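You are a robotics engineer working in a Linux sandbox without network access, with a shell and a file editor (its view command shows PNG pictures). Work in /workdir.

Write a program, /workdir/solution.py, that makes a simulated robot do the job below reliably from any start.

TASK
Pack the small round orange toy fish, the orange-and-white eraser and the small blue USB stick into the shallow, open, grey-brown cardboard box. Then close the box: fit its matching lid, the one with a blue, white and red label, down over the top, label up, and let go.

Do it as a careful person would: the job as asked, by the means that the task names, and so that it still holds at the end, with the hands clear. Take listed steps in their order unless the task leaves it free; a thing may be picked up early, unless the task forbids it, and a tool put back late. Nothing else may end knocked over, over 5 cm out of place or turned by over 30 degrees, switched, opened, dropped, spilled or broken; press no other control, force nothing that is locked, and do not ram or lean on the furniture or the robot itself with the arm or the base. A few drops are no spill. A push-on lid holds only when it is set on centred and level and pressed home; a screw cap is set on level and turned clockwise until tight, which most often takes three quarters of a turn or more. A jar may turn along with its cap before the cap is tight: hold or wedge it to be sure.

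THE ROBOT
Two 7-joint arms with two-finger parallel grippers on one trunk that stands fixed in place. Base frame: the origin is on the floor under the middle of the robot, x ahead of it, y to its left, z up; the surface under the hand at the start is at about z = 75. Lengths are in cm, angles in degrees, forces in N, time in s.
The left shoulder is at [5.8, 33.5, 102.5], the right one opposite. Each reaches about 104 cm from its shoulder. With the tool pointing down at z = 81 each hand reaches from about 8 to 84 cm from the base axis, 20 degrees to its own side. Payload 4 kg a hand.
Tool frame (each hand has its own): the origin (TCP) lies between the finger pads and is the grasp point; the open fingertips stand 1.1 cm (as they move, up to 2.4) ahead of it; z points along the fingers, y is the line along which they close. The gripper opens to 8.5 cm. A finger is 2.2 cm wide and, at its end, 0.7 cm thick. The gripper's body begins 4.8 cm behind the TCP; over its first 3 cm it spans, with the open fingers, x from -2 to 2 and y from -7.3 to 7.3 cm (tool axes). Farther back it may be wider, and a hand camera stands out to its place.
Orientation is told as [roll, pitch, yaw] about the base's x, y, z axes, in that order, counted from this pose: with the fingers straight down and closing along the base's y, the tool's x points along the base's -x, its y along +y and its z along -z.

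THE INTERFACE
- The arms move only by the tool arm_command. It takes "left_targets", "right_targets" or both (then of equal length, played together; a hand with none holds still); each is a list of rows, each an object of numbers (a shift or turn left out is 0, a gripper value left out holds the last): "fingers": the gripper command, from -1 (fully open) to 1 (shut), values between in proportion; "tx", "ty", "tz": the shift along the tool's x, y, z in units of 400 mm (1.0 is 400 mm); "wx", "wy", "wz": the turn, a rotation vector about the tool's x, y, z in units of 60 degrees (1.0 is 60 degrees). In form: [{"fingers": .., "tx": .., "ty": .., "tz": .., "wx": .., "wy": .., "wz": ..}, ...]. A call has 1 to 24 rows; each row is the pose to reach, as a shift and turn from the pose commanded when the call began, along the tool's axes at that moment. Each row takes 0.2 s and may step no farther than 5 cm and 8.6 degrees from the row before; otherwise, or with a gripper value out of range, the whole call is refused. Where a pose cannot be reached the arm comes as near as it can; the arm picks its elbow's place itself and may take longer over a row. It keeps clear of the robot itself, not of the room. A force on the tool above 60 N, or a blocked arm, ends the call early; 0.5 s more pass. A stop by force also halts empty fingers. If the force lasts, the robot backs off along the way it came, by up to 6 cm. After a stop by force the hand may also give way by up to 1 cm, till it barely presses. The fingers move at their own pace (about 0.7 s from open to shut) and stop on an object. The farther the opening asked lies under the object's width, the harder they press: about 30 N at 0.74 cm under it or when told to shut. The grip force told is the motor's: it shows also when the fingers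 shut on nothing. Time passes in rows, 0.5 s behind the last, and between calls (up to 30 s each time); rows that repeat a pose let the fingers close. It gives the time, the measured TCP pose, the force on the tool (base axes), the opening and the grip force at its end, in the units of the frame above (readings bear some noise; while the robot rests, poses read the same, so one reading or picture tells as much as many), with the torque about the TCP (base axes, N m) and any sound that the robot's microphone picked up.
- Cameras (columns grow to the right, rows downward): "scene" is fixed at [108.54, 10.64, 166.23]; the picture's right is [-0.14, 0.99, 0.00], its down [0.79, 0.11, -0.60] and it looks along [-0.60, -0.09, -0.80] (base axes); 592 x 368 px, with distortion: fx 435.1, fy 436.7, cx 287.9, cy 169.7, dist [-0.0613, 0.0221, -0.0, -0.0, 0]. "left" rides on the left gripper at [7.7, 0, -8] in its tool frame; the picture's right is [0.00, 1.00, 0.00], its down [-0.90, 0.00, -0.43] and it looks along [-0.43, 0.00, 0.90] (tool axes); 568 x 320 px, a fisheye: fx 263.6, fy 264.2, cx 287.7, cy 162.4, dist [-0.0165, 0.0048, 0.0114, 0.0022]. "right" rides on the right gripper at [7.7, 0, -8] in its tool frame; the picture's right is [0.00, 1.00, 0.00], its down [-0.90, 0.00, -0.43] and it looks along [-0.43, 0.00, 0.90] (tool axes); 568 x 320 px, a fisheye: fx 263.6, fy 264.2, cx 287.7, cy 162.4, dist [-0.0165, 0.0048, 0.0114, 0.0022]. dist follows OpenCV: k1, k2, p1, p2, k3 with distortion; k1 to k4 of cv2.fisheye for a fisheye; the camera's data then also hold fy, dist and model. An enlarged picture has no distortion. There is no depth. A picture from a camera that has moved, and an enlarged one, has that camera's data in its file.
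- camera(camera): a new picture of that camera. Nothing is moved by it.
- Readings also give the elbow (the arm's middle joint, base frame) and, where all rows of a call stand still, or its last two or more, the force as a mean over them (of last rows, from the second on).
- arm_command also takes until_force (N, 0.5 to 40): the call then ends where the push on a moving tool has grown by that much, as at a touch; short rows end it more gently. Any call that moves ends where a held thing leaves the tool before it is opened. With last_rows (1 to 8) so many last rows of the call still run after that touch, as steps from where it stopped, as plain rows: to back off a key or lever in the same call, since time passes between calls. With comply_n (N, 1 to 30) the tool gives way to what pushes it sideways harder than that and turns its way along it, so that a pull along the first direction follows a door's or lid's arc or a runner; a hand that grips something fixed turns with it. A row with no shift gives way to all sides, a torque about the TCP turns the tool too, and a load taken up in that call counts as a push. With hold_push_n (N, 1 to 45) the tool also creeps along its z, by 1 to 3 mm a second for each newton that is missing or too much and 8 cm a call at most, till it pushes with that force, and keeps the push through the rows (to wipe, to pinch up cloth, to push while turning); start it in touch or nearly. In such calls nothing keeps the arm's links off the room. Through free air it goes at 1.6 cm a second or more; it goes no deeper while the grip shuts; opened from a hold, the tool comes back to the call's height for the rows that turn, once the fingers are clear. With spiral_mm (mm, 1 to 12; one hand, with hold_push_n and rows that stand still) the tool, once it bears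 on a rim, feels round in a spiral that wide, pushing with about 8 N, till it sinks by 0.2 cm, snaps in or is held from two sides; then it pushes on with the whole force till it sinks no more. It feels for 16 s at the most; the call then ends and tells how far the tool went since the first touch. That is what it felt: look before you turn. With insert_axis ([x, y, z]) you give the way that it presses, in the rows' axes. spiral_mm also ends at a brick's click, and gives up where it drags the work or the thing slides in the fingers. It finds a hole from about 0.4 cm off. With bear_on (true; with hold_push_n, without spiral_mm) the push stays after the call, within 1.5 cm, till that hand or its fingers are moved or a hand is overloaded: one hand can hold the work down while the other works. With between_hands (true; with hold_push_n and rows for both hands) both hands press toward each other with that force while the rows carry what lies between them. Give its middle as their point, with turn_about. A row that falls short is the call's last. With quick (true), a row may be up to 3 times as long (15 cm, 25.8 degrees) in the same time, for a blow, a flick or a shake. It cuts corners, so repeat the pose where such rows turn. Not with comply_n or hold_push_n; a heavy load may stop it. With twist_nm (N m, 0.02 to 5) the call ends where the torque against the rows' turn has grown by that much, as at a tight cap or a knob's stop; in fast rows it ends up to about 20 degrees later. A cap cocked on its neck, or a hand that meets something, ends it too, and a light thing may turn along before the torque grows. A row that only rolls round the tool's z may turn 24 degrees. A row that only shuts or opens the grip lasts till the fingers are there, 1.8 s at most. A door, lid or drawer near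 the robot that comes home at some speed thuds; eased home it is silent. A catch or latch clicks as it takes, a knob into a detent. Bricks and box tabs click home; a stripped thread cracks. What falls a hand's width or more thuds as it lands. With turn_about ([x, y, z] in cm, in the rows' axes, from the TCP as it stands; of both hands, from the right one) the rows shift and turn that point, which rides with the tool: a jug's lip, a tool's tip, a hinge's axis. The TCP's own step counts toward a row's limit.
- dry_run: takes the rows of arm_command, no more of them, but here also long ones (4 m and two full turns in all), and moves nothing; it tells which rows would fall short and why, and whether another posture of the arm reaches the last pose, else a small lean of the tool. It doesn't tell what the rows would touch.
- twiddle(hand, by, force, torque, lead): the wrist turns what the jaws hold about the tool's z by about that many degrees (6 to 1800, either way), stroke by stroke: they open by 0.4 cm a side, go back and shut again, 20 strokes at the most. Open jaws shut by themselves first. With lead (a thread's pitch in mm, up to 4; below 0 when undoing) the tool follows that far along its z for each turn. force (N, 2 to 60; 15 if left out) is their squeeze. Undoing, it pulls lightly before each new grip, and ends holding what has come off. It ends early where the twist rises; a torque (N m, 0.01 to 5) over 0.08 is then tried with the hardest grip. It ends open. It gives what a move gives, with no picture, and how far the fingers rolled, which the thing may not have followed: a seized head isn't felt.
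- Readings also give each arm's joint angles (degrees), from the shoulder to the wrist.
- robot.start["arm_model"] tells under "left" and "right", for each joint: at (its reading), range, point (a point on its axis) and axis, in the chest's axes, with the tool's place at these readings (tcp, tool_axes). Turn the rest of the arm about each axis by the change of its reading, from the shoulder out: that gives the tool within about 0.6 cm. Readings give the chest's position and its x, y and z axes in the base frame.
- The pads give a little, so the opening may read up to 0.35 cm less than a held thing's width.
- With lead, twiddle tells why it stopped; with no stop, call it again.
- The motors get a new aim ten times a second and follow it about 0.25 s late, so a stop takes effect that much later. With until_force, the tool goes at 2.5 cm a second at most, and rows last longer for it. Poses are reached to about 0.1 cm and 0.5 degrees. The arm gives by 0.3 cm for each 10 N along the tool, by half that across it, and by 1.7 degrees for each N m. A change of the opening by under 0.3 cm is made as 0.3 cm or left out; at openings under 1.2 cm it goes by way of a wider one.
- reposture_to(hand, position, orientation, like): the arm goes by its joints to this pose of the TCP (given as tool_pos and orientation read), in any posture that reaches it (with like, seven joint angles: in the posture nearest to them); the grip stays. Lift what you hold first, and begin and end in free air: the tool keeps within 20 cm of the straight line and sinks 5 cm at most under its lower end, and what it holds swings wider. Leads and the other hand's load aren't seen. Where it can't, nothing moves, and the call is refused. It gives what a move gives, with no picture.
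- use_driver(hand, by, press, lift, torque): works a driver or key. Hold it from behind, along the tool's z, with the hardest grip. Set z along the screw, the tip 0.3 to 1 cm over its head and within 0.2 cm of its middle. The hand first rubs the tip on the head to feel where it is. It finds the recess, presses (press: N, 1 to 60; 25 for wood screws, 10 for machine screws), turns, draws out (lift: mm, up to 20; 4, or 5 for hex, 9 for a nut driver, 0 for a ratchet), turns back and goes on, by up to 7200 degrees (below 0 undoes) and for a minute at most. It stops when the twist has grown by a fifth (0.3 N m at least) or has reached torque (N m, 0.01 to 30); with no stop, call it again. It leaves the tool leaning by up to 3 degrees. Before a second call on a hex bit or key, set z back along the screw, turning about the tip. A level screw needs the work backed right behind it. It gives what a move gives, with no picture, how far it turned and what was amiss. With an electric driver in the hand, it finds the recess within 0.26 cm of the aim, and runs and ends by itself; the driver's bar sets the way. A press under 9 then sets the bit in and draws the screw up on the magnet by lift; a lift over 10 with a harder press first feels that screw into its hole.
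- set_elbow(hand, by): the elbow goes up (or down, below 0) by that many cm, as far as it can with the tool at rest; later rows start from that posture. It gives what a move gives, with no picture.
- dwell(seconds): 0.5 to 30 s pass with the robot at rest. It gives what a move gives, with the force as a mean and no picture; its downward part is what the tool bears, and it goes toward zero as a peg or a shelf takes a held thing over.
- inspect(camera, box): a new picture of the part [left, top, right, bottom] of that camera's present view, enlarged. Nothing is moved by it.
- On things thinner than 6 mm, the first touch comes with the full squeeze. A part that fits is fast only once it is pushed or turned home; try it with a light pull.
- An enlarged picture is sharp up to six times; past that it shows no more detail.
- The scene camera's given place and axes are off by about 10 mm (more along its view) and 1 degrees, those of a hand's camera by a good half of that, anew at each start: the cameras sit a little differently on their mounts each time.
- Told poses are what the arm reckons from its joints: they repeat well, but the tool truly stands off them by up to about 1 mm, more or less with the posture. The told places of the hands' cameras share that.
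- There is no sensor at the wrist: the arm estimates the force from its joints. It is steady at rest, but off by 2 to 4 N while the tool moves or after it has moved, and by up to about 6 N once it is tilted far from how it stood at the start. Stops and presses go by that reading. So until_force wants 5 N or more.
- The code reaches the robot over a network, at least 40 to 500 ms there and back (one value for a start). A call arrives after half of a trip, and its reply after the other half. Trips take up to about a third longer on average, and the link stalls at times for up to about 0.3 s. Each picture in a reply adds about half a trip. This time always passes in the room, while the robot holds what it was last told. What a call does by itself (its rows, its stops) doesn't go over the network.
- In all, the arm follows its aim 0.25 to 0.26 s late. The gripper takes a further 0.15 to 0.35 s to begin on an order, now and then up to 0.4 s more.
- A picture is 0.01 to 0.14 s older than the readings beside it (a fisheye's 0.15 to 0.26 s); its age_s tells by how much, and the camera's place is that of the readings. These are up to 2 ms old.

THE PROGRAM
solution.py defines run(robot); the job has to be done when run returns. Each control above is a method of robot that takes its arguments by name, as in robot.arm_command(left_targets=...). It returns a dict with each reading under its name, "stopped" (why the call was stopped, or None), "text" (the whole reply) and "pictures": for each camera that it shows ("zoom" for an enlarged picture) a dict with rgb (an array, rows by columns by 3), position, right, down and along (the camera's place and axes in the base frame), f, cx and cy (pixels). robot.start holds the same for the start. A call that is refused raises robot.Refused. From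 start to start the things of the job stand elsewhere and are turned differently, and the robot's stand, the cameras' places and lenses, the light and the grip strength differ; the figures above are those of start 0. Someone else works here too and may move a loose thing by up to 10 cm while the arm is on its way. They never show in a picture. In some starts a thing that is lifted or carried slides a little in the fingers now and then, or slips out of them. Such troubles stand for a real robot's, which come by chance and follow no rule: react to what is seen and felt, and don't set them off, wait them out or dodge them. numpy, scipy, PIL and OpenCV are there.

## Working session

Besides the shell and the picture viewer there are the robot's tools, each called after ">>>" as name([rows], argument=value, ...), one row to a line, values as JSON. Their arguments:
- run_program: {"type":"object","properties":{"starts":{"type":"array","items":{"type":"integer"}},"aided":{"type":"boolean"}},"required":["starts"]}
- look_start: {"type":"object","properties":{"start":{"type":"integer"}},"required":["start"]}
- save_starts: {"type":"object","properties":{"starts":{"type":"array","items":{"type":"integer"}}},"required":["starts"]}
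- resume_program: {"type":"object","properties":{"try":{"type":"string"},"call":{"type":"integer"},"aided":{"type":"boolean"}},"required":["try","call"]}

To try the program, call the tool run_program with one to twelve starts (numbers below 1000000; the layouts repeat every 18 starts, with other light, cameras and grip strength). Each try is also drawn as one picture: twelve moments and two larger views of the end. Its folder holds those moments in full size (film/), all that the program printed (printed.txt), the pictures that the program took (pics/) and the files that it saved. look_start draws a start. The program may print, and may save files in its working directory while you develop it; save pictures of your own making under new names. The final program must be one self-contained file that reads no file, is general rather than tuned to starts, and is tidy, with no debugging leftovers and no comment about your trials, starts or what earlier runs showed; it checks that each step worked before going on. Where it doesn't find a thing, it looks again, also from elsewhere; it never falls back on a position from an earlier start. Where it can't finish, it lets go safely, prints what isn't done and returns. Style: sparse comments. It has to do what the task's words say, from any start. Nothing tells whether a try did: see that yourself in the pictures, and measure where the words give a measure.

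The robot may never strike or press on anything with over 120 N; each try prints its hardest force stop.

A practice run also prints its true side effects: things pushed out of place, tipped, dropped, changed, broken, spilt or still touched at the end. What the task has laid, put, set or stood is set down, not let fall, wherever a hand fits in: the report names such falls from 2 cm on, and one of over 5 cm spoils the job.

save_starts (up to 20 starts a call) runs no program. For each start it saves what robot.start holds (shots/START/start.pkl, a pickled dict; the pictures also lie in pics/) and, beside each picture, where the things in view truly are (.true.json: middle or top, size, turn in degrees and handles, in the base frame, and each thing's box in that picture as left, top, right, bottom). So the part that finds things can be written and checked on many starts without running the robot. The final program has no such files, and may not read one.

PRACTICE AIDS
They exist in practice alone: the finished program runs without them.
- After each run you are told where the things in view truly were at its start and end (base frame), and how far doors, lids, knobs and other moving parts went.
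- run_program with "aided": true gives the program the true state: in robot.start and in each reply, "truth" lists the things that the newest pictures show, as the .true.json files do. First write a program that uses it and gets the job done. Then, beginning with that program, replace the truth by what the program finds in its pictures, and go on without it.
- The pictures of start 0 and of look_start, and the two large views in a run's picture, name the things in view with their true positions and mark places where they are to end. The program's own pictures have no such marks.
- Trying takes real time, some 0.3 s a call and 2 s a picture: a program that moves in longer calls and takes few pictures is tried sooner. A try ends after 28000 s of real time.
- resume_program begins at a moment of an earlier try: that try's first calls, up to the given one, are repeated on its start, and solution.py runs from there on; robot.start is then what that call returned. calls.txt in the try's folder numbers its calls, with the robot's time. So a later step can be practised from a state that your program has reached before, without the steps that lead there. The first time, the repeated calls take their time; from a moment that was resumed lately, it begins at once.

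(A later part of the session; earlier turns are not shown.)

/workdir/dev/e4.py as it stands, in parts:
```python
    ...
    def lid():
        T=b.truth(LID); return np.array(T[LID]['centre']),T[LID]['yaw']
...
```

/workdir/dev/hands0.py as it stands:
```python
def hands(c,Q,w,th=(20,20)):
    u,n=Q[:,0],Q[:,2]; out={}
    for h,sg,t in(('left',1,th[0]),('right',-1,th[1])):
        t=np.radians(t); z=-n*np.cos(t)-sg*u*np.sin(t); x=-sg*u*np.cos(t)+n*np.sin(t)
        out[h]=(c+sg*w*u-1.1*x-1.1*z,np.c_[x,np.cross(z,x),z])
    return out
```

```bash
cd /workdir; mkdir -p src; cat > src/a_head.py <<'E'
"""Pack the toy fish, the eraser and the USB stick into the box, then close it with its lid.

The lid is wider than a gripper opens, so it is carried between the open fingers of both hands.
Lengths are in cm, angles in degrees, positions in the base frame.
"""
from dataclasses import dataclass

import cv2
import numpy as np
from scipy import ndimage
from scipy.optimize import least_squares
from scipy.spatial.transform import Rotation

TABLE = 75.0
BOX = np.array([18.2, 12.2, 3.8])
LID = np.array([19.0, 13.0, 1.9])
CARD = 0.25
AREA = (28.0, 92.0, -82.0, 62.0)

SIDE = {"left": 1, "right": -1}
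UP = np.array([0.0, 0.0, 1.0])
TOOL_DOWN = np.diag([-1.0, 1.0, -1.0])
CAMERA_AT = np.array([7.7, 0.0, -8.0])
OPEN = 8.5


class GiveUp(Exception):
    pass


def turn(vector):
    return Rotation.from_rotvec(vector, degrees=True).as_matrix()


def turn_of(matrix):
    return Rotation.from_matrix(matrix).as_rotvec(degrees=True)


def spin(yaw):
    return turn([0.0, 0.0, yaw])


def heading(vector):
    return float(np.degrees(np.arctan2(vector[1], vector[0])))


def wrap(angle, period=360.0):
    return (angle + period / 2) % period - period / 2


def at(xy, z):
    return np.array([xy[0], xy[1], z], float)


def apart(a, b):
    return float(np.hypot(a[0] - b[0], a[1] - b[1]))


@dataclass
class Pose:
    p: np.ndarray
    R: np.ndarray

    def __call__(self, points):
        return np.asarray(points, float) @ self.R.T + self.p

    def __matmul__(self, other):
        return Pose(self(other.p), self.R @ other.R)

    def inverse(self):
        return Pose(-self.R.T @ self.p, self.R.T)

    def shifted(self, by):
        return Pose(self.p + by, self.R)

    def nudged(self, six):
        return self @ Pose(np.asarray(six[:3], float), turn(six[3:]))

    @property
    def yaw(self):
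        return heading(self.R[:, 0])

    @property
    def tilt(self):
        return float(np.degrees(np.arccos(min(1.0, abs(self.R[2, 2])))))


def tip_ahead(width):
    """How far the fingertips stand ahead of the TCP at this opening."""
    return float(np.interp(width, [0, 2.6, 3.8, 5.1, 6.4, 8.5], [2.4, 2.38, 2.28, 2.08, 1.8, 1.1]))


def finger_outline(width, side):
    """Points on one finger, in the tool frame, from its tip up to the knuckle."""
    tip, points = tip_ahead(width), []
    for back, half, thick in ((0, 1.1, 0.7), (2.0, 1.2, 1.4), (3.8, 1.4, 2.3), (5.3, 2.0, 3.1)):
        points += [(x, side * (width / 2 + y), tip - back) for x in (-half, 0, half) for y in (0, thick)]
    return np.array(points)


E
cat > src/b_view.py <<'E'
class Grid:
    """A level raster over the table: rows run along x, columns along y."""

    def __init__(self, x0, x1, y0, y1, step):
        self.origin, self.step = np.array([x0, y0], float), step
        self.xy = np.stack(np.meshgrid(np.arange(x0, x1, step), np.arange(y0, y1, step), indexing="ij"), -1)
        self.shape = self.xy.shape[:2]

    @classmethod
    def around(cls, centre, half, step):
        return cls(centre[0] - half, centre[0] + half, centre[1] - half, centre[1] + half, step)

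    def lookup(self, image, points, outside=0.0):
        index = (np.asarray(points)[..., :2] - self.origin) / self.step
        return ndimage.map_coordinates(image, np.moveaxis(index, -1, 0), order=1, cval=outside)

    def disc(self, radius):
        size = 2 * int(round(radius / self.step)) + 1
        return cv2.getStructuringElement(cv2.MORPH_ELLIPSE, (size, size))

    def covered(self, pose, size, margin=0.0):
        local = (self.xy - pose.p[:2]) @ spin(pose.yaw)[:2, :2]
        return (np.abs(local) <= size[:2] / 2 + margin).all(-1)


class View:
    """A picture with its camera model. Colours are scaled so that the table top is white."""

    def __init__(self, picture, camera, mounts, tool=None, width=OPEN):
        self.camera, self.mounts, self.lens = camera, mounts, picture
        axes = np.column_stack([picture[key] for key in ("right", "down", "along")])
        self.told = Pose(np.array(picture["position"], float), Rotation.from_matrix(axes).as_matrix())
        rgb = picture["rgb"].astype(np.float32)
        self.usable = np.ones(rgb.shape[:2], np.uint8)
        if picture.get("model") == "fisheye":
            rows, columns = np.indices(rgb.shape[:2])
            self.usable[np.hypot(columns - picture["cx"], rows - picture["cy"]) > picture["f"]] = 0
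        if tool is not None:
            for side in (1, -1):
                knuckles = [(x, side * y, -5.5) for x in (-2.5, 2.5) for y in (0, 7.5)]
                finger = finger_outline(width, side)
                for part in (finger, np.vstack([finger[-6:], knuckles])):
                    self.hide(tool(part), 14)
        self.rgb = rgb
        samples, seen = self.from_above(Grid(*AREA, 1.0), TABLE)
        samples = samples[seen] if seen.sum() > 50 else rgb.reshape(-1, 3)
        level = samples.min(1)
        self.rgb = rgb / np.maximum(np.median(samples[level >= np.percentile(level, 65)], 0), 1.0)
        self.light = np.log(cv2.GaussianBlur(self.rgb.min(2), (0, 0), 0.7) + 0.05)

    def pose(self, mount=None):
        return self.told.nudged(self.mounts[self.camera] if mount is None else mount)

    def project(self, points, mount=None):
        lens, local = self.lens, self.pose(mount).inverse()(points)
        depth = np.maximum(local[..., 2], 1e-3)
        radius = np.maximum(np.hypot(local[..., 0], local[..., 1]), 1e-9)
        if lens.get("model") == "fisheye":
            angle, terms = np.arctan2(radius, depth), lens["dist"]
        else:
            angle, terms = np.minimum(radius / depth, 2.0), lens.get("dist", [0, 0])[:2]
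        scale = angle * (1 + sum(k * angle ** (2 * i + 2) for i, k in enumerate(terms))) / radius
        focal = [lens["f"], lens.get("fy", lens["f"])]
        return local[..., :2] * scale[..., None] * focal + [lens["cx"], lens["cy"]]

    def hide(self, points, margin):
        outline = cv2.convexHull(self.project(points).round().astype(np.int32))
        cv2.fillConvexPoly(self.usable, outline, 0)
        cv2.polylines(self.usable, [outline], True, 0, 2 * margin + 1)

    @staticmethod
    def sample(image, pixels):
        return cv2.remap(image, pixels.astype(np.float32), None, cv2.INTER_LINEAR)

    def sees(self, pixels):
        return self.sample(self.usable.astype(np.float32), pixels) > 0.99

    def from_above(self, grid, z):
        """The picture laid onto the level plane at z, and where it shows that plane."""
        pixels = self.project(np.dstack([grid.xy, np.full(grid.shape, z)]))
        return self.sample(self.rgb, pixels), self.sees(pixels)


E
cat > dev/t_common.py <<'E'
import sys,os,json,pickle,glob
sys.path.insert(0,'/workdir')
src=''.join(open(f).read() for f in sorted(glob.glob('/workdir/src/*.py')))
exec(compile(src,'src','exec'))
np.set_printoptions(precision=2, suppress=True, linewidth=150)
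def start_views(s):
    d=pickle.load(open(f'/workdir/shots/{s}/start.pkl','rb')); M={k:np.zeros(6) for k in('scene','left','right')}; V={}
    for c in M:
        tool=None if c=='scene' else Pose(np.array(d[c+'_tool_pos']),Rotation.from_euler('xyz',d[c+'_orientation'],degrees=True).as_matrix()@TOOL_DOWN)
        V[c]=View(d['pictures'][c],c,M,tool)
    T={}
    for c in M:
        for t in json.load(open(f'/workdir/shots/{s}/pics/000_{c}.true.json'))['things']: T.setdefault(t['name'],t)
    return V,T
STARTS=sorted(int(x) for x in os.listdir('/workdir/shots'))
def show(path,rows):
    rows=[np.hstack([(np.clip(i if i.ndim==3 else np.dstack([i]*3),0,1.27)*200).astype(np.uint8) for i in r]) for r in rows]
    cv2.imwrite(path,np.vstack(rows)[...,::-1])
E
cat > dev/t1.py <<'E'
exec(open('/workdir/dev/t_common.py').read())
g=Grid(*AREA,0.3); rows=[]
for s in(4,14,16,27):
    V,T=start_views(s); r=[]
    for c,v in V.items():
        im,ok=v.from_above(g,TABLE); im[~ok]=(0.3,0,0.3); r.append(im)
    rows.append(r)
show('/workdir/view/a.png',rows)
E
python3 dev/t1.py
```

```text
(no output)
```

View /workdir/view/a.png

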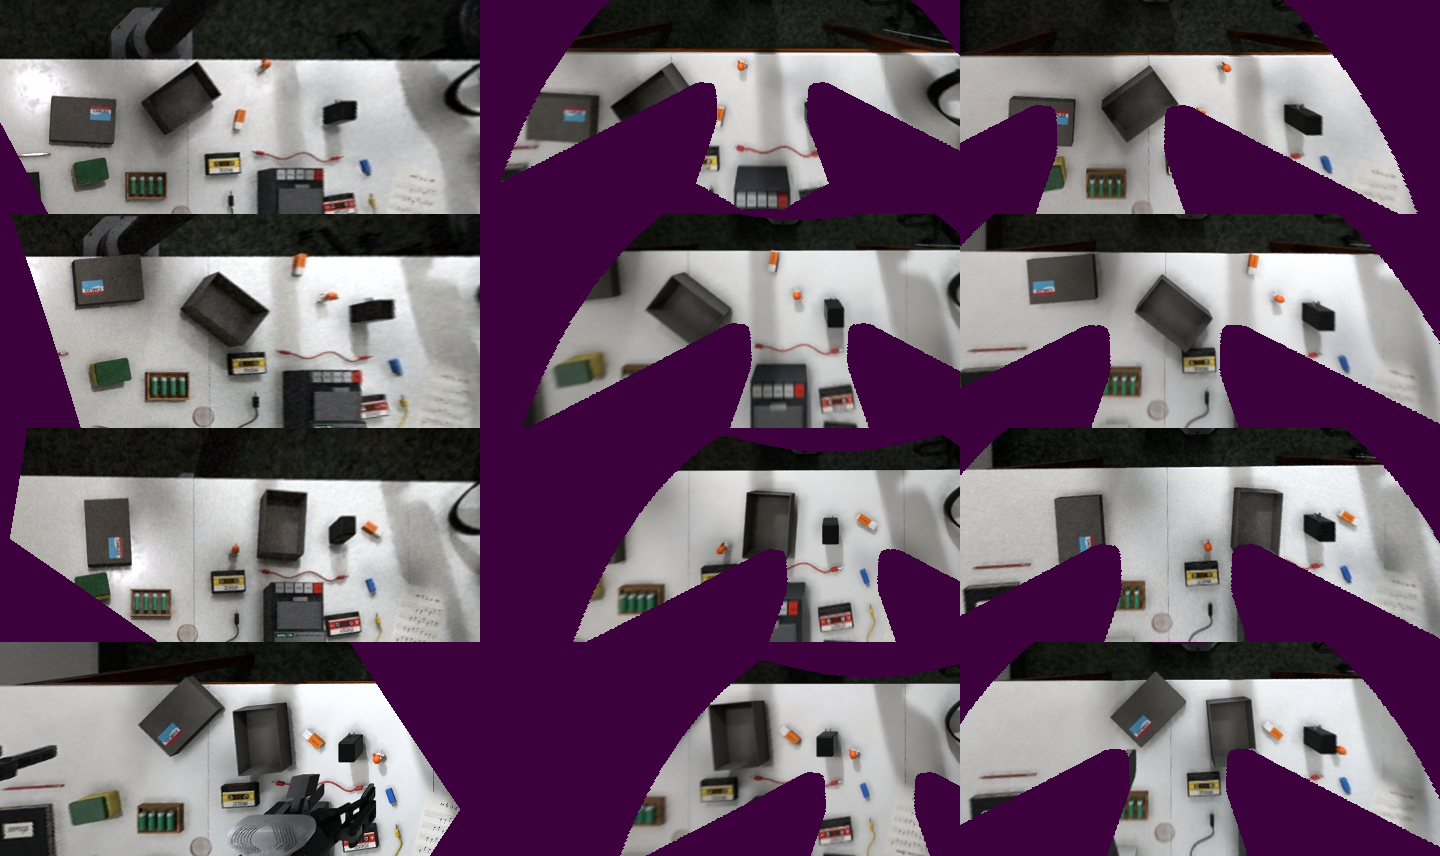

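```bash
cd /workdir; cat > dev/t2.py <<'E'
exec(open('/workdir/dev/t_common.py').read())
st={}
for s in STARTS:
    V,T=start_views(s)
    for n,z in(('toy fish',77),('eraser',76.2),('usb stick',75.8),('cardboard box lid',76.9),('wooden tray',76),('patch lead plug',75.7),('recorder record key',80.9)):
        if n not in T: continue
        for c,v in V.items():
            g=Grid.around(T[n]['centre'],9 if 'lid' in n or 'tray' in n else 3.5,0.2); im,ok=v.from_above(g,z)
            if ok.mean()<.9: continue
            h=cv2.cvtColor(im,cv2.COLOR_RGB2HSV); hue=wrap(h[...,0]-100)+100
            m=(h[...,1]>0.4)&(h[...,2]>0.3)
            m&=(hue>150) if n[0] in 'uc' else (hue<40)
            if m.sum()<20: continue
            st.setdefault(n,[]).append([np.median(hue[m]),np.percentile(h[...,1][m],70),np.percentile(h[...,2][m],70),m.sum()*.04])
for n,a in st.items():
    a=np.array(a); print(n,len(a)); print(np.percentile(a,[0,3,50,97,100],axis=0).T)
E
python3 dev/t2.py
```

```text
toy fish 104
[[16.27 16.9  18.51 19.88 20.62]
 [ 0.6   0.71  0.81  0.85  0.86]
 [ 0.7   0.73  1.01  1.2   1.27]
 [ 1.04  3.6   4.56  6.39  6.8 ]]
eraser 102
[[16.68 18.07 23.87 25.19 26.09]
 [ 0.45  0.48  0.8   0.83  0.85]
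 [ 0.54  0.81  1.04  1.19  1.28]
 [ 1.12  4.52  9.04 12.31 14.72]]
usb stick 73
[[215.93 216.73 218.   220.38 221.23]
 [  0.54   0.59   0.7    0.74   0.75]
 [  0.62   0.66   0.77   0.91   0.98]
 [  1.6    5.5    6.72   8.99  10.08]]
cardboard box lid 73
[[199.29 199.49 201.46 202.74 203.18]
 [  0.47   0.48   0.54   0.57   0.58]
 [  0.43   0.46   0.7    0.97   1.04]
 [  4.04   6.44   9.88  11.81  12.08]]
patch lead plug 82
[[ 0.02  0.89  2.18  5.26 17.78]
 [ 0.53  0.57  0.65  0.69  0.81]
 [ 0.51  0.55  0.75  0.83  1.11]
 [ 1.12  1.4   2.42  4.18  7.44]]
recorder record key 54
[[ 1.37  2.    2.98  4.46  5.46]
 [ 0.62  0.63  0.74  0.78  0.79]
 [ 0.53  0.58  0.76  0.87  0.89]
 [ 1.2   3.26  8.62 11.44 12.4 ]]
wooden tray 11
[[27.07 27.22 28.3  29.94 30.32]
 [ 0.46  0.46  0.5   0.51  0.51]
 [ 0.32  0.32  0.39  0.47  0.49]
 [ 5.16  5.82 10.6  21.72 22.56]]
```

```bash
cd /workdir; cat > src/c_find.py <<'E'
@dataclass
class Item:
    name: str
    hue: float
    patch: tuple
    patch_height: float
    length: float
    width: float
    height: float


# patch is the length and width of the coloured part; length is the room needed around its middle
FISH = Item("toy fish", 18.5, (2.6, 2.15), 2.0, 3.8, 2.6, 3.0)
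ERASER = Item("eraser", 24.0, (4.0, 2.25), 1.1, 8.2, 2.25, 1.2)
STICK = Item("USB stick", 218.0, (4.0, 1.8), 0.7, 6.4, 1.8, 0.8)
ITEMS = (FISH, ERASER, STICK)
LABEL_HUE = 201.0
LABEL_AT = np.array([5.2, 2.9])
LABEL = np.array([5.7, 3.8])


@dataclass
class Sighting:
    p: np.ndarray
    yaw: float
    width: float
    misfit: float


def coloured(rgb, hue, spread, saturation, value):
    hsv = cv2.cvtColor(rgb, cv2.COLOR_RGB2HSV)
    return (np.abs(wrap(hsv[..., 0] - hue)) < spread) & (hsv[..., 1] > saturation) & (hsv[..., 2] > value)


def bare(rgb):
    """Where the table top shows, lit or shaded."""
    low, high = rgb.min(-1), rgb.max(-1)
    return (low > 0.48) & (high - low < 0.22 * high)


def item_patches(view, item, grid, floor=TABLE, boxed=False):
    """Sightings of the item's coloured part, the likeliest first."""
    rgb, seen = view.from_above(grid, floor + item.patch_height)
    mask = coloured(rgb, item.hue, 12, 0.48, 0.16 if boxed else 0.3) & seen
    mask = cv2.morphologyEx(mask.astype(np.uint8), cv2.MORPH_CLOSE, grid.disc(0.25))
    labels, _ = ndimage.label(ndimage.binary_fill_holes(mask))
    hsv, table, found = cv2.cvtColor(rgb, cv2.COLOR_RGB2HSV), bare(rgb), []
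    for index in np.flatnonzero(np.bincount(labels.ravel())[1:] * grid.step**2 > 1.2) + 1:
        blob = labels == index
        corners = cv2.boxPoints(cv2.minAreaRect(grid.xy[blob].astype(np.float32)))
        along, across = sorted((corners[1] - corners[0], corners[2] - corners[1]), key=np.linalg.norm)[::-1]
        size = np.array([np.linalg.norm(along), np.linalg.norm(across)]) + grid.step / 2
        if size[0] > 7.0:
            continue
        away = ndimage.distance_transform_edt(~blob) * grid.step
        ring = (away > 0.8) & (away < 1.8) & seen
        hue, saturation, _ = np.median(hsv[blob], 0)
        misfit = (
            abs(wrap(hue - item.hue)) / 4
            + max(0.0, 0.62 - saturation) / 0.08
            + abs(np.log(size[0] / item.patch[0])) / 0.3
            + abs(np.log(size[1] / item.patch[1])) / 0.6
            + 2.0 * (not seen[away < 0.25].all())
        )
        if not boxed and ring.any():
            misfit += max(0.0, 0.6 - table[ring].mean()) / 0.15
        centre, yaw = corners.mean(0), heading(along)
        if item is FISH:
            depth = ndimage.distance_transform_edt(blob)
            centre = grid.xy[depth > 0.8 * depth.max()].mean(0)
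            spokes = grid.xy[blob] - centre
            yaw = heading(spokes[np.argmax(np.hypot(*spokes.T))])
        found.append(Sighting(at(centre, floor), yaw, float(size[1]), float(misfit)))
    return sorted(found, key=lambda sighting: sighting.misfit)


def outline_kernel(size, yaw, step, band=1.2):
    grid = Grid.around((step / 2, step / 2), step * (int(13.5 / step) + 0.5), step)
    local = np.abs(grid.xy @ spin(yaw)[:2, :2])
    outside = (local - size[:2] / 2).max(-1)
    kernel = np.where(np.abs(outside) < band, np.clip(outside / step, -1, 1), 0)
    plus, minus = np.maximum(kernel, 0), np.maximum(-kernel, 0)
    return (plus / plus.sum() - minus / minus.sum()).astype(np.float32), (outside < -0.5).astype(np.float32)


def find_rectangles(view, size, labelled, floor=TABLE):
    """Rough poses of a dark block of this size, with or without the label, as (score, pose)."""
    grid = Grid(*AREA, 0.5)
    (low, low_seen), (top, top_seen) = (view.from_above(grid, floor + z) for z in (0, size[2]))
    # The block's footprint is what looks dark both on the plane of its foot and on that of its top.
    light = np.log(np.clip(np.maximum(low.min(2), top.min(2)), 0.3, 0.8) / 0.3) / np.log(0.8 / 0.3)
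    light = np.where(low_seen & top_seen, light, 0.5).astype(np.float32)
    blue = (coloured(top, LABEL_HUE, 8, 0.33, 0.3) & top_seen).astype(np.float32)
    yaws, scores = np.arange(0, 180, 5), []
    for yaw in yaws:
        edge, inside = outline_kernel(size, yaw, grid.step)
        label = np.minimum(cv2.filter2D(blue, -1, inside, borderType=cv2.BORDER_CONSTANT) * grid.step**2 / 6, 1)
        pale = cv2.filter2D(light, -1, inside / inside.sum())
        scores.append(cv2.filter2D(light, -1, edge) - 0.3 * pale - 0.5 * (1 - label if labelled else label))
    best, which, found = np.max(scores, 0), np.argmax(scores, 0), []
    for _ in range(3):
        cell = np.unravel_index(np.argmax(best), grid.shape)
        pose = Pose(at(grid.xy[cell], floor), spin(yaws[which[cell]]))
        if labelled and grid.lookup(ndimage.uniform_filter(blue, 7), [pose([*LABEL_AT, 0])])[0] < 0.1:
            pose = pose.nudged([0, 0, 0, 0, 0, 180])
        found.append((float(best[cell]), pose))
        best[np.hypot(*(grid.xy - pose.p[:2]).T).T < 7] = -9
    return [entry for entry in found if entry[0] > 0.2]


def outline_points(view, pose, size, labelled):
    """Points along the block's silhouette (and its label), each with the step toward the brighter side."""
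    eye, points, brighter = pose.inverse()(view.pose().p), [], []
    rectangles = [(np.zeros(2), size[:2] / 2, 1)] + [(LABEL_AT, LABEL / 2, -1)] * labelled
    for centre, half, polarity in rectangles:
        for axis, sign in ((0, 1), (0, -1), (1, 1), (1, -1)):
            wall_shows = polarity > 0 and sign * eye[axis] > half[axis]
            along = np.arange(0.4 - half[1 - axis], half[1 - axis] - 0.39, 0.4)
            side = np.zeros((len(along), 3))
            side[:, axis], side[:, 1 - axis] = sign * half[axis], along
            points.append(side + at(centre, 0.0 if wall_shows else size[2]))
            brighter.append(np.tile(polarity * sign * np.eye(3)[axis], (len(along), 1)))
    return np.vstack(points), np.vstack(brighter)


def match_edges(view, pose, size, labelled, mount, reach):
    """Look up to reach cm across the expected outline for the step from dark to bright."""
    points, brighter = outline_points(view, pose, size, labelled)
    pixels = view.project(pose(points), mount)
    tangent = view.project(pose(points + 0.1 * np.cross(UP, brighter)), mount) - pixels
    scale = np.linalg.norm(tangent, axis=1, keepdims=True) / 0.1
    normal = np.column_stack([tangent[:, 1], -tangent[:, 0]]) / (0.1 * scale)
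    normal *= np.sign(np.sum(normal * (view.project(pose(points + 0.1 * brighter), mount) - pixels), 1))[:, None]
    window = np.maximum(reach * scale, 2.0)
    offsets = np.arange(-np.ceil(window.max()) - 4, np.ceil(window.max()) + 4.1, 0.5)
    line = pixels[:, None] + offsets[None, :, None] * normal[:, None]
    profile = sum(view.sample(view.value, line + k * tangent[:, None]) for k in (-1.2, 0, 1.2)) / 3
    dark, bright = np.roll(profile, 5, 1), np.roll(profile, -5, 1)
    contrast = np.log((bright + 0.1) / (dark + 0.1))
    usable = (np.abs(offsets) <= window) & view.sees(line)
    strength = np.where(usable & (dark < 0.62), contrast * (1 - 0.3 * (offsets / window) ** 2), 0)
    peak = strength.argmax(1)
    slope = np.maximum(np.gradient(profile, axis=1), 0) ** 2
    shift = offsets[peak]
    for _ in range(2):
        weight = slope * np.exp(-0.5 * ((offsets - shift[:, None]) / 2.0) ** 2) + 1e-12 * (offsets == 0)
        shift = weight @ offsets / weight.sum(1)
    hit = (strength.max(1) > 0.22) & np.isfinite(shift)
    target = pixels + shift[:, None] * normal
    return points[hit], target[hit], normal[hit], scale[hit, 0], int(view.sees(pixels[None]).sum())


@dataclass
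class Fit:
    pose: Pose
    mounts: dict
    shares: list
    slack: float

    @property
    def good(self):
        return min(self.shares) > 0.45 and self.slack < 0.06


def fit_block(views, pose, size, labelled=False, level=True, calibrate=False, reach=1.6):
    """Fit the block's pose to its edges in the views; with calibrate, also the cameras' mounts."""
    free = [0, 1, 5] if level else list(range(6))
    cameras = sorted({view.camera for view in views}) if calibrate else []
    spread = np.tile([0.4, 0.4, 0.4, 0.5, 0.5, 0.5], len(cameras))
    guess = np.concatenate([np.zeros(len(free))] + [views[0].mounts[camera] for camera in cameras])

    def unpack(x):
        six = np.zeros(6)
        six[free] = x[: len(free)]
        return pose.nudged(six), dict(zip(cameras, x[len(free):].reshape(-1, 6)))

    def errors(x):
        block, mounts = unpack(x)
        return [
            np.sum((view.project(block(points), mounts.get(view.camera)) - target) * normal, 1)
            for view, (points, target, normal, _, _) in zip(views, matches)
        ]

    def residuals(x):
        return np.concatenate(errors(x) + [noise * x[len(free):] / spread, 0.01 * x[: len(free)]])

    for span, noise in ((reach, 2.0), (reach / 2, 1.0), (0.35, 0.5), (0.2, 0.4)):
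        block, mounts = unpack(guess)
        matches = [match_edges(view, block, size, labelled, mounts.get(view.camera), span) for view in views]
        if sum(len(match[0]) for match in matches) < 15:
            return Fit(pose, {}, [0.0] * len(views), np.inf)
        result = least_squares(residuals, guess, loss="cauchy", f_scale=noise, max_nfev=25)
        guess = result.x
    shares = [
        np.sum(np.abs(error) < np.maximum(1.0, 0.08 * match[3])) / max(match[4], 40)
        for error, match in zip(errors(guess), matches)
    ]
    # slack: how far the block could shift or turn unnoticed, in cm at its corners
    jacobian = result.jac[:, : len(free)] / np.array([1, 1, 1, 0.11, 0.16, 0.2])[free]
    slack = 1 / np.linalg.svd(jacobian, compute_uv=False)[-1]
    return Fit(*unpack(guess), shares, float(slack))


E
sed -i 's/        self.light = np.log(cv2.GaussianBlur(self.rgb.min(2), (0, 0), 0.7) + 0.05)/        self.value = cv2.GaussianBlur(self.rgb, (0, 0), 0.7).max(2)/' src/b_view.py
cat > dev/t3.py <<'E'
exec(open('/workdir/dev/t_common.py').read())
import time
for s in STARTS:
    V,T=start_views(s); line=f'{s:2d} '
    for n,size,lab in(('flat cardboard box',BOX,False),('cardboard box lid',LID,True)):
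        for c,v in V.items():
            F=find_rectangles(v,size,lab)
            if not F: line+=f'{c[0]}  -            '; continue
            sc,p=F[0]; e=apart(p.p,T[n]['centre']); a=wrap(p.yaw-T[n]['yaw'],360 if lab else 180)
            f=fit_block([v],p,size,calibrate=True)
            line+=f"{c[0]}{sc:.2f}/{F[1][0] if len(F)>1 else 0:.1f} {'X' if e>3 or abs(a)>8 else ' '}{f.shares[0]:.2f}{'+' if f.good else '-'} "
        line+='| '
    g=Grid(*AREA,0.25)
    for it,n in zip(ITEMS,('toy fish','eraser','usb stick')):
        for c,v in V.items():
            F=item_patches(v,it,g); ok=[f.misfit for f in F if apart(f.p,T[n]['centre'])<4]; bad=[f.misfit for f in F if apart(f.p,T[n]['centre'])>=4]
            line+=f"{min(ok+[9]):.1f}/{min(bad+[9]):.1f} "
        line+='| '
    print(line)
E
time python3 dev/t3.py
```

```text
 0 s0.58/0.5  0.83- l0.58/0.2  0.71+ r0.62/0.3  0.91+ | s0.58/0.0  0.89- l  -            r0.74/0.0  1.00+ | 0.7/2.6 0.2/2.6 9.0/2.8 | 2.4/3.0 0.5/2.7 0.5/7.7 | 0.4/9.0 0.4/9.0 0.5/9.0 | 
 1 s0.63/0.5 X0.84- l0.64/0.4  0.92+ r0.63/0.3  0.93+ | s0.35/0.0 X0.81- l0.24/0.0  0.82- r0.46/0.0  0.90+ | 1.0/2.2 0.5/2.6 0.4/3.2 | 3.4/3.6 0.5/3.1 0.5/2.4 | 0.6/9.0 9.0/9.0 2.6/9.0 | 
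 2 s0.56/0.3  0.95- l0.64/0.3  0.95- r0.69/0.4  0.94+ | s0.79/0.2  0.98- l0.46/0.2 X1.03- r  -            | 2.2/2.4 0.6/2.8 0.5/3.2 | 5.3/3.0 0.4/2.8 0.6/3.0 | 2.7/9.0 0.3/9.0 0.9/9.0 | 
 3 s0.50/0.4  0.92- l0.65/0.4  0.88- r0.83/0.3  1.00+ | s0.47/0.0  0.88- l0.50/0.0  0.94- r0.56/0.3  0.93+ | 1.1/4.6 0.5/2.1 9.0/2.6 | 6.3/3.3 1.2/2.7 0.8/9.0 | 0.3/9.0 9.0/9.0 0.3/9.0 | 
 4 s0.61/0.5  0.84- l0.34/0.3 X0.31- r0.64/0.3  1.02+ | s0.70/0.0  0.98- l0.41/0.0  1.08- r0.40/0.0  1.00- | 0.6/2.4 0.7/2.3 0.7/3.4 | 1.1/3.2 0.7/2.8 3.0/2.6 | 0.8/9.0 9.0/9.0 0.3/9.0 | 
 5 s0.74/0.3  0.95- l0.77/0.3  0.93- r0.72/0.3  0.90- | s0.57/0.3 X0.86- l  -            r0.62/0.3  1.00+ | 1.6/1.9 0.3/2.7 0.8/3.0 | 1.0/4.1 0.5/2.6 0.7/2.2 | 0.5/9.0 0.3/9.0 0.4/9.0 | 
 6 s0.67/0.5  0.69- l0.50/0.4  0.87- r0.46/0.4  1.00+ | s0.43/0.0  0.82- l  -            r0.48/0.0  0.82- | 1.3/2.1 0.4/3.0 1.0/3.2 | 3.5/4.2 1.0/2.6 1.0/3.9 | 0.4/9.0 0.7/9.0 0.9/9.0 | 
 7 s0.65/0.6 X0.76- l0.59/0.3  0.90+ r0.69/0.4  0.82+ | s0.67/0.0  1.00- l0.32/0.0  0.96- r0.63/0.0  0.98+ | 1.2/2.0 0.7/2.7 0.6/2.8 | 3.1/3.8 0.5/3.1 0.8/2.7 | 0.4/9.0 0.2/9.0 2.3/9.0 | 
 8 s0.56/0.5  0.78- l0.57/0.3  0.69- r0.45/0.3  0.79+ | s0.66/0.0  0.96- l  -            r0.61/0.0  1.01- | 0.4/2.1 1.0/2.7 0.6/3.2 | 1.9/3.1 0.6/3.6 0.8/2.6 | 0.2/9.0 0.3/9.0 2.9/9.0 | 
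 9 s0.71/0.3 X0.98- l0.63/0.3  0.73- r0.66/0.3  0.89+ | s0.52/0.0  0.73- l0.58/0.0  0.90- r0.61/0.0  0.81+ | 9.0/0.6 1.0/3.2 0.8/2.8 | 9.0/0.8 0.7/2.9 0.7/2.5 | 9.0/0.3 0.3/9.0 0.7/9.0 | 
10 s0.57/0.4  0.79- l0.61/0.3  0.76- r0.60/0.3  0.98+ | s0.49/0.0  0.99- l  -            r0.55/0.0  1.00+ | 0.8/2.3 0.5/2.2 0.3/2.9 | 2.3/3.7 0.4/3.2 1.2/3.3 | 0.3/9.0 1.4/4.8 0.2/7.8 | 
11 s0.65/0.4  0.86- l0.71/0.3  0.90+ r0.70/0.3  1.00+ | s0.57/0.3  0.80- l0.23/0.0 X0.85+ r0.67/0.3  0.96+ | 0.7/7.4 0.3/2.7 0.4/3.1 | 9.0/3.2 0.5/2.5 0.9/2.9 | 0.4/9.0 9.0/9.0 0.3/9.0 | 
12 s0.64/0.6 X0.74- l0.65/0.3  0.76- r0.83/0.2  1.00+ | s0.47/0.0  0.95- l  -            r0.58/0.2  0.97+ | 0.4/1.8 0.8/2.5 2.7/3.2 | 1.7/3.2 0.6/3.5 0.7/2.0 | 0.3/9.0 9.0/5.4 1.5/9.0 | 
13 s0.59/0.6 X0.29- l0.52/0.3  0.66- r0.61/0.3  0.83- | s0.67/0.0  0.95- l  -            r0.74/0.0  1.00+ | 0.6/1.8 0.6/2.8 0.1/2.8 | 1.7/3.3 0.4/3.0 0.4/3.0 | 0.3/9.0 0.4/4.8 0.6/9.0 | 
14 s0.66/0.4  0.86- l0.65/0.3  0.88- r0.62/0.4  0.90+ | s0.50/0.0  0.73- l  -            r0.62/0.0  1.00+ | 1.2/4.0 0.7/2.2 0.7/3.0 | 1.8/2.7 0.6/3.2 0.8/2.8 | 1.1/9.0 9.0/9.0 0.3/9.0 | 
15 s0.46/0.4  0.96- l0.51/0.3  0.72- r0.60/0.3  0.77+ | s0.74/0.0  0.99- l  -            r0.69/0.0  0.84+ | 1.0/2.5 0.8/2.5 0.5/2.5 | 0.8/3.6 0.5/2.9 0.8/2.6 | 0.4/9.0 0.3/9.0 0.5/9.0 | 
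16 s0.72/0.4 X0.84- l0.60/0.3  0.88+ r0.60/0.3  1.01+ | s0.85/0.3 X0.93+ l  -            r0.52/0.0 X1.03- | 9.0/1.0 0.6/2.7 0.3/2.5 | 9.0/1.4 0.6/2.4 0.6/3.0 | 9.0/0.6 0.4/9.0 0.4/9.0 | 
17 s0.64/0.6 X0.88- l0.77/0.3  0.97+ r0.63/0.3  0.85- | s0.46/0.0 X0.68- l  -            r0.26/0.2  0.69+ | 0.7/2.6 0.8/2.6 0.6/2.5 | 0.8/2.8 0.6/3.1 0.5/2.7 | 0.7/9.0 9.0/9.0 0.2/9.0 | 
18 s0.45/0.4 X0.89- l0.53/0.3  0.75+ r0.65/0.2  0.80- | s0.63/0.0  0.87- l  -            r0.63/0.0  0.94+ | 0.9/2.3 1.3/2.5 0.5/3.2 | 0.7/3.7 0.6/4.2 0.7/2.8 | 0.5/9.0 9.0/9.0 0.4/9.0 | 
19 s0.66/0.3  0.92- l0.63/0.3  0.93- r0.63/0.3  0.93+ | s0.48/0.0  0.88- l0.45/0.0  0.83- r0.54/0.0  0.92+ | 1.2/2.6 0.3/2.6 1.0/2.8 | 3.0/3.9 0.5/3.0 0.4/2.2 | 0.4/9.0 9.0/9.0 0.2/9.0 | 
20 s0.55/0.4  0.92- l0.53/0.2  0.79- r0.69/0.3  0.86+ | s0.79/0.3 X0.99- l0.40/0.0 X1.04- r0.42/0.0 X1.01+ | 1.9/8.8 0.8/2.8 1.0/4.1 | 5.5/2.7 0.7/3.7 1.3/2.2 | 1.5/9.0 0.4/9.0 1.1/9.0 | 
21 s0.61/0.4  0.75- l0.58/0.4  0.94- r0.70/0.3  1.00+ | s0.64/0.0  0.92- l  -            r0.64/0.2  0.98+ | 2.0/2.0 0.6/2.5 2.5/2.2 | 1.1/5.3 0.3/2.5 0.8/4.8 | 0.7/9.0 9.0/9.0 9.0/0.4 | 
22 s0.57/0.4  0.82- l0.62/0.4  0.74- r0.58/0.4  1.01+ | s0.62/0.0  0.77- l0.36/0.0  1.04- r0.39/0.0  1.00+ | 0.6/2.8 0.4/2.4 1.1/3.4 | 0.6/3.5 2.6/2.8 0.7/1.5 | 0.5/9.0 9.0/9.0 1.0/9.0 | 
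23 s0.71/0.3  0.98- l0.70/0.3  0.89- r0.64/0.3  0.82+ | s0.55/0.2  0.84- l0.62/0.2  1.01- r0.62/0.0  1.00+ | 0.6/1.6 0.6/2.0 1.1/2.8 | 2.2/2.8 1.5/2.6 1.0/1.7 | 1.3/9.0 9.0/9.0 0.5/9.0 | 
24 s0.67/0.4  0.92- l0.61/0.4  0.92- r0.57/0.3  0.86+ | s0.38/0.0  0.77- l  -            r0.43/0.0  0.68+ | 0.4/2.3 0.5/2.6 9.0/3.7 | 3.0/3.1 0.6/2.9 1.1/7.9 | 2.4/9.0 0.5/9.0 1.4/9.0 | 
25 s0.61/0.4  0.75- l0.61/0.3  0.88+ r0.73/0.2  0.92+ | s0.49/0.0  0.96- l0.33/0.0  0.95- r0.60/0.2  0.98+ | 2.2/2.5 0.9/2.9 9.0/3.2 | 1.1/3.6 0.5/2.9 0.6/9.0 | 0.3/9.0 0.4/9.0 0.5/9.0 | 
26 s0.66/0.4  0.79- l0.37/0.3  0.93- r0.47/0.3  0.86- | s0.74/0.0  1.00- l0.39/0.2  1.03- r0.62/0.0  0.99+ | 0.8/2.7 0.4/2.8 0.9/3.1 | 1.2/3.5 0.4/2.6 0.9/2.6 | 0.4/9.0 0.4/9.0 0.3/9.0 | 
27 s0.60/0.4  0.89- l0.70/0.3  0.87- r0.52/0.3  0.97+ | s0.57/0.0  0.86- l  -            r0.54/0.0  0.88+ | 0.8/3.5 0.7/2.8 0.9/2.5 | 0.9/2.1 0.7/2.7 0.8/2.5 | 0.6/9.0 0.3/9.0 0.5/9.0 | 
28 s0.65/0.6 X0.45- l0.62/0.3  0.73- r0.77/0.2  0.75- | s0.49/0.0  0.90+ l  -            r0.43/0.2  1.02+ | 0.2/2.8 0.5/2.4 0.9/7.2 | 0.9/2.7 0.5/3.2 9.0/2.5 | 0.5/4.4 0.4/5.8 9.0/9.0 | 
29 s0.72/0.3  0.87- l0.73/0.3  0.92- r0.70/0.3  1.00+ | s0.61/0.3  0.80- l  -            r0.69/0.3  0.94+ | 0.5/2.2 0.3/2.7 0.4/2.8 | 2.0/3.8 0.6/2.7 0.9/3.0 | 0.3/9.0 0.4/9.0 0.4/9.0 | 
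30 s0.63/0.6 X0.38- l0.65/0.5  0.76- r0.73/0.0  1.00+ | s0.67/0.0  1.00- l  -            r0.59/0.3  0.95+ | 0.4/3.2 0.8/2.6 0.8/2.8 | 0.5/2.9 0.6/3.4 0.8/3.0 | 0.3/3.0 1.3/4.8 0.4/9.0 | 
31 s0.54/0.3  0.84- l0.54/0.4  0.66- r0.53/0.0  0.84+ | s0.51/0.0 X1.00- l  -            r0.69/0.0  1.00+ | 1.1/3.6 0.6/2.8 0.1/2.7 | 4.9/4.0 1.0/2.9 0.5/2.9 | 0.3/9.0 0.5/4.1 0.3/9.0 | 
32 s0.66/0.3  0.86- l0.58/0.3  0.89- r0.63/0.3  1.00+ | s0.49/0.0  0.75- l  -            r0.53/0.0  1.00+ | 0.9/2.9 0.6/2.4 1.2/3.2 | 3.0/3.7 0.6/2.9 0.9/2.1 | 0.3/9.0 9.0/9.0 0.5/9.0 | 
33 s0.64/0.6 X0.78- l0.54/0.3  0.75- r0.61/0.4  0.79- | s0.67/0.0 X1.00- l  -            r0.65/0.0  1.00+ | 9.0/1.1 0.8/2.6 0.3/2.1 | 9.0/1.8 0.7/3.4 0.8/3.1 | 9.0/0.5 0.4/9.0 0.6/9.0 | 
34 s0.68/0.4  0.88- l0.55/0.3  0.87- r0.80/0.2  1.01+ | s0.66/0.2 X0.97- l  -            r0.62/0.0  1.01+ | 0.6/1.8 0.8/2.9 0.4/1.8 | 1.3/3.2 0.6/2.2 2.4/2.5 | 0.6/9.0 0.3/9.0 0.7/9.0 | 
35 s0.69/0.5  0.93- l0.67/0.3  1.01+ r0.75/0.3  0.85+ | s0.46/0.0  0.66- l  -            r0.48/0.3  0.69+ | 1.0/4.3 1.2/2.8 0.4/2.6 | 4.6/3.9 0.6/3.5 1.0/2.9 | 0.3/9.0 9.0/9.0 0.1/9.0 | 
40 s0.67/0.4  0.82- l0.35/0.3 X0.24- r0.80/0.2  0.89- | s0.71/0.0  0.94- l0.37/0.0  1.05- r0.64/0.3  1.01+ | 1.0/2.3 0.8/3.1 9.0/3.0 | 1.0/4.1 1.0/2.4 0.9/9.0 | 0.4/9.0 9.0/9.0 9.0/9.0 | 
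50 s0.67/0.6  0.84- l0.63/0.3  0.88- r0.53/0.3  0.92+ | s0.50/0.0 X0.86- l  -            r0.57/0.0  0.99+ | 0.7/3.9 0.6/2.5 0.6/2.7 | 5.2/3.6 0.6/3.0 0.8/2.8 | 0.6/9.0 9.0/9.0 9.0/0.2 | 
real	1m31.408s
user	1m31.506s
sys	0m0.605s
```

```bash
cd /workdir; cat > dev/t4.py <<'E'
exec(open('/workdir/dev/t_common.py').read())
acc=[]
for s in(0,3,4,5,7,10,11,12,13,14,21,23,29,31,32,33,34):
    V,T=start_views(s); v=V['right']; F=find_rectangles(v,LID,True)
    p=F[0][1]; f=fit_block([v],p,LID,calibrate=True)
    if not f.good: continue
    g=Grid(-10.5,10.5,-7.5,7.5,0.03); P=f.pose(np.dstack([g.xy,np.full(g.shape,1.9)]))
    im=v.sample(v.rgb,v.project(P,f.mounts['right'])); val=im.max(2)
    m=(val>1.6*np.median(val))&(np.abs(g.xy)<[9.1,6.1]).all(-1)
    l,n=ndimage.label(ndimage.binary_closing(m,iterations=8)); m=l==np.argmax(np.bincount(l.ravel())[1:])+1
    xy=g.xy[m]; print(s,np.percentile(xy,[1,99],axis=0).T.ravel(),f.mounts['right'],wrap(f.pose.yaw-T['cardboard box lid']['yaw']),f.slack); acc.append(im/np.median(val)*0.35)
A=np.mean(acc,0); show('/workdir/view/a.png',[[A]])
val=A.max(2); gx=np.gradient(val[:,(g.xy[0,:,1]>1.5)&(g.xy[0,:,1]<2.5)].mean(1)); x=g.xy[:,0,0]
def pk(gx,x,lo,hi,sg):
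    m=(x>lo)&(x<hi); w=np.maximum(sg*gx[m],0)**2; return (w@x[m])/w.sum()
print(pk(gx,x,1,4,1),pk(gx,x,7,8.9,-1))
gy=np.gradient(val[(x>4)&(x<7)].mean(0)); y=g.xy[0,:,1]; print(pk(gy,y,-1,1.6,1),pk(gy,y,3.8,5.8,-1))
E
python3 dev/t4.py
```

```text
0 [2.1  8.04 0.03 3.9 ] [ 0.   -0.08  0.75  0.35 -0.39 -0.12] 0.48497002955269863 0.037700649999334646
3 [2.16 7.92 0.12 3.6 ] [ 0.   -0.09  0.28 -0.57  0.39  0.12] -0.8341978874831 0.04206484460309747
5 [2.13 7.95 0.09 3.93] [ 0.    0.07 -0.88 -0.01 -0.32 -0.11] -0.252651580692401 0.03904431428889415
7 [ 2.07  8.1  -0.06  3.87] [-0.   -0.06  1.22 -1.43 -0.28 -0.11] 0.7210342700368244 0.05011928137860591
10 [2.01 7.89 0.06 3.39] [-0.    0.04 -1.63  0.01 -0.04 -0.02] 0.6032015718329831 0.04170193123799655
11 [2.04 7.86 0.09 3.3 ] [-0.    0.04 -0.1  -0.02  0.17  0.07] 0.37588421344128164 0.039690543485947645
12 [2.4  6.3  0.06 3.09] [-0.   -0.05  1.46 -3.78 -0.01 -0.  ] 0.032235174182062565 0.041780574366722806
13 [2.1  8.16 0.03 4.02] [-0.   -0.06  0.13  0.29 -0.91 -0.11] 0.1929795364800384 0.04242693845082825
14 [2.07 8.16 0.03 3.99] [ 0.    0.04 -0.1   0.25 -0.42 -0.13] -0.3603319995035008 0.04710347688504183
21 [2.22 8.04 0.03 3.27] [ 0.    0.05 -1.4  -0.58  1.06  0.09] -0.4247591527766872 0.04242128246566932
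23 [2.13 7.95 0.09 3.93] [-0.   -0.1   0.34  0.18  0.46  0.13] 0.014313140148658476 0.033518906279740725
29 [2.07 7.92 0.09 3.42] [ 0.    0.1  -0.56  0.17 -0.51 -0.13] 0.6238486964715548 0.040302511633111784
31 [2.25 8.07 0.15 3.54] [ 0.    0.03 -0.06  0.48 -0.6  -0.12] 0.3390511962957703 0.035541788798002
32 [2.19 7.95 0.3  3.33] [ 0.    0.02 -0.04 -0.23 -0.5  -0.13] -0.4104981835543242 0.03907470334238688
33 [2.22 8.01 0.15 3.63] [ 0.    0.06 -0.13 -0.13 -0.52 -0.13] -0.7255903298701298 0.041462031839804035
34 [2.16 8.01 0.03 3.3 ] [-0.   -0.07  0.88 -0.02 -0.7  -0.12] 0.40592433908747694 0.04348495948286784
2.023856138406147 8.09356111587232
-0.01899807316710388 4.07836489976132
```

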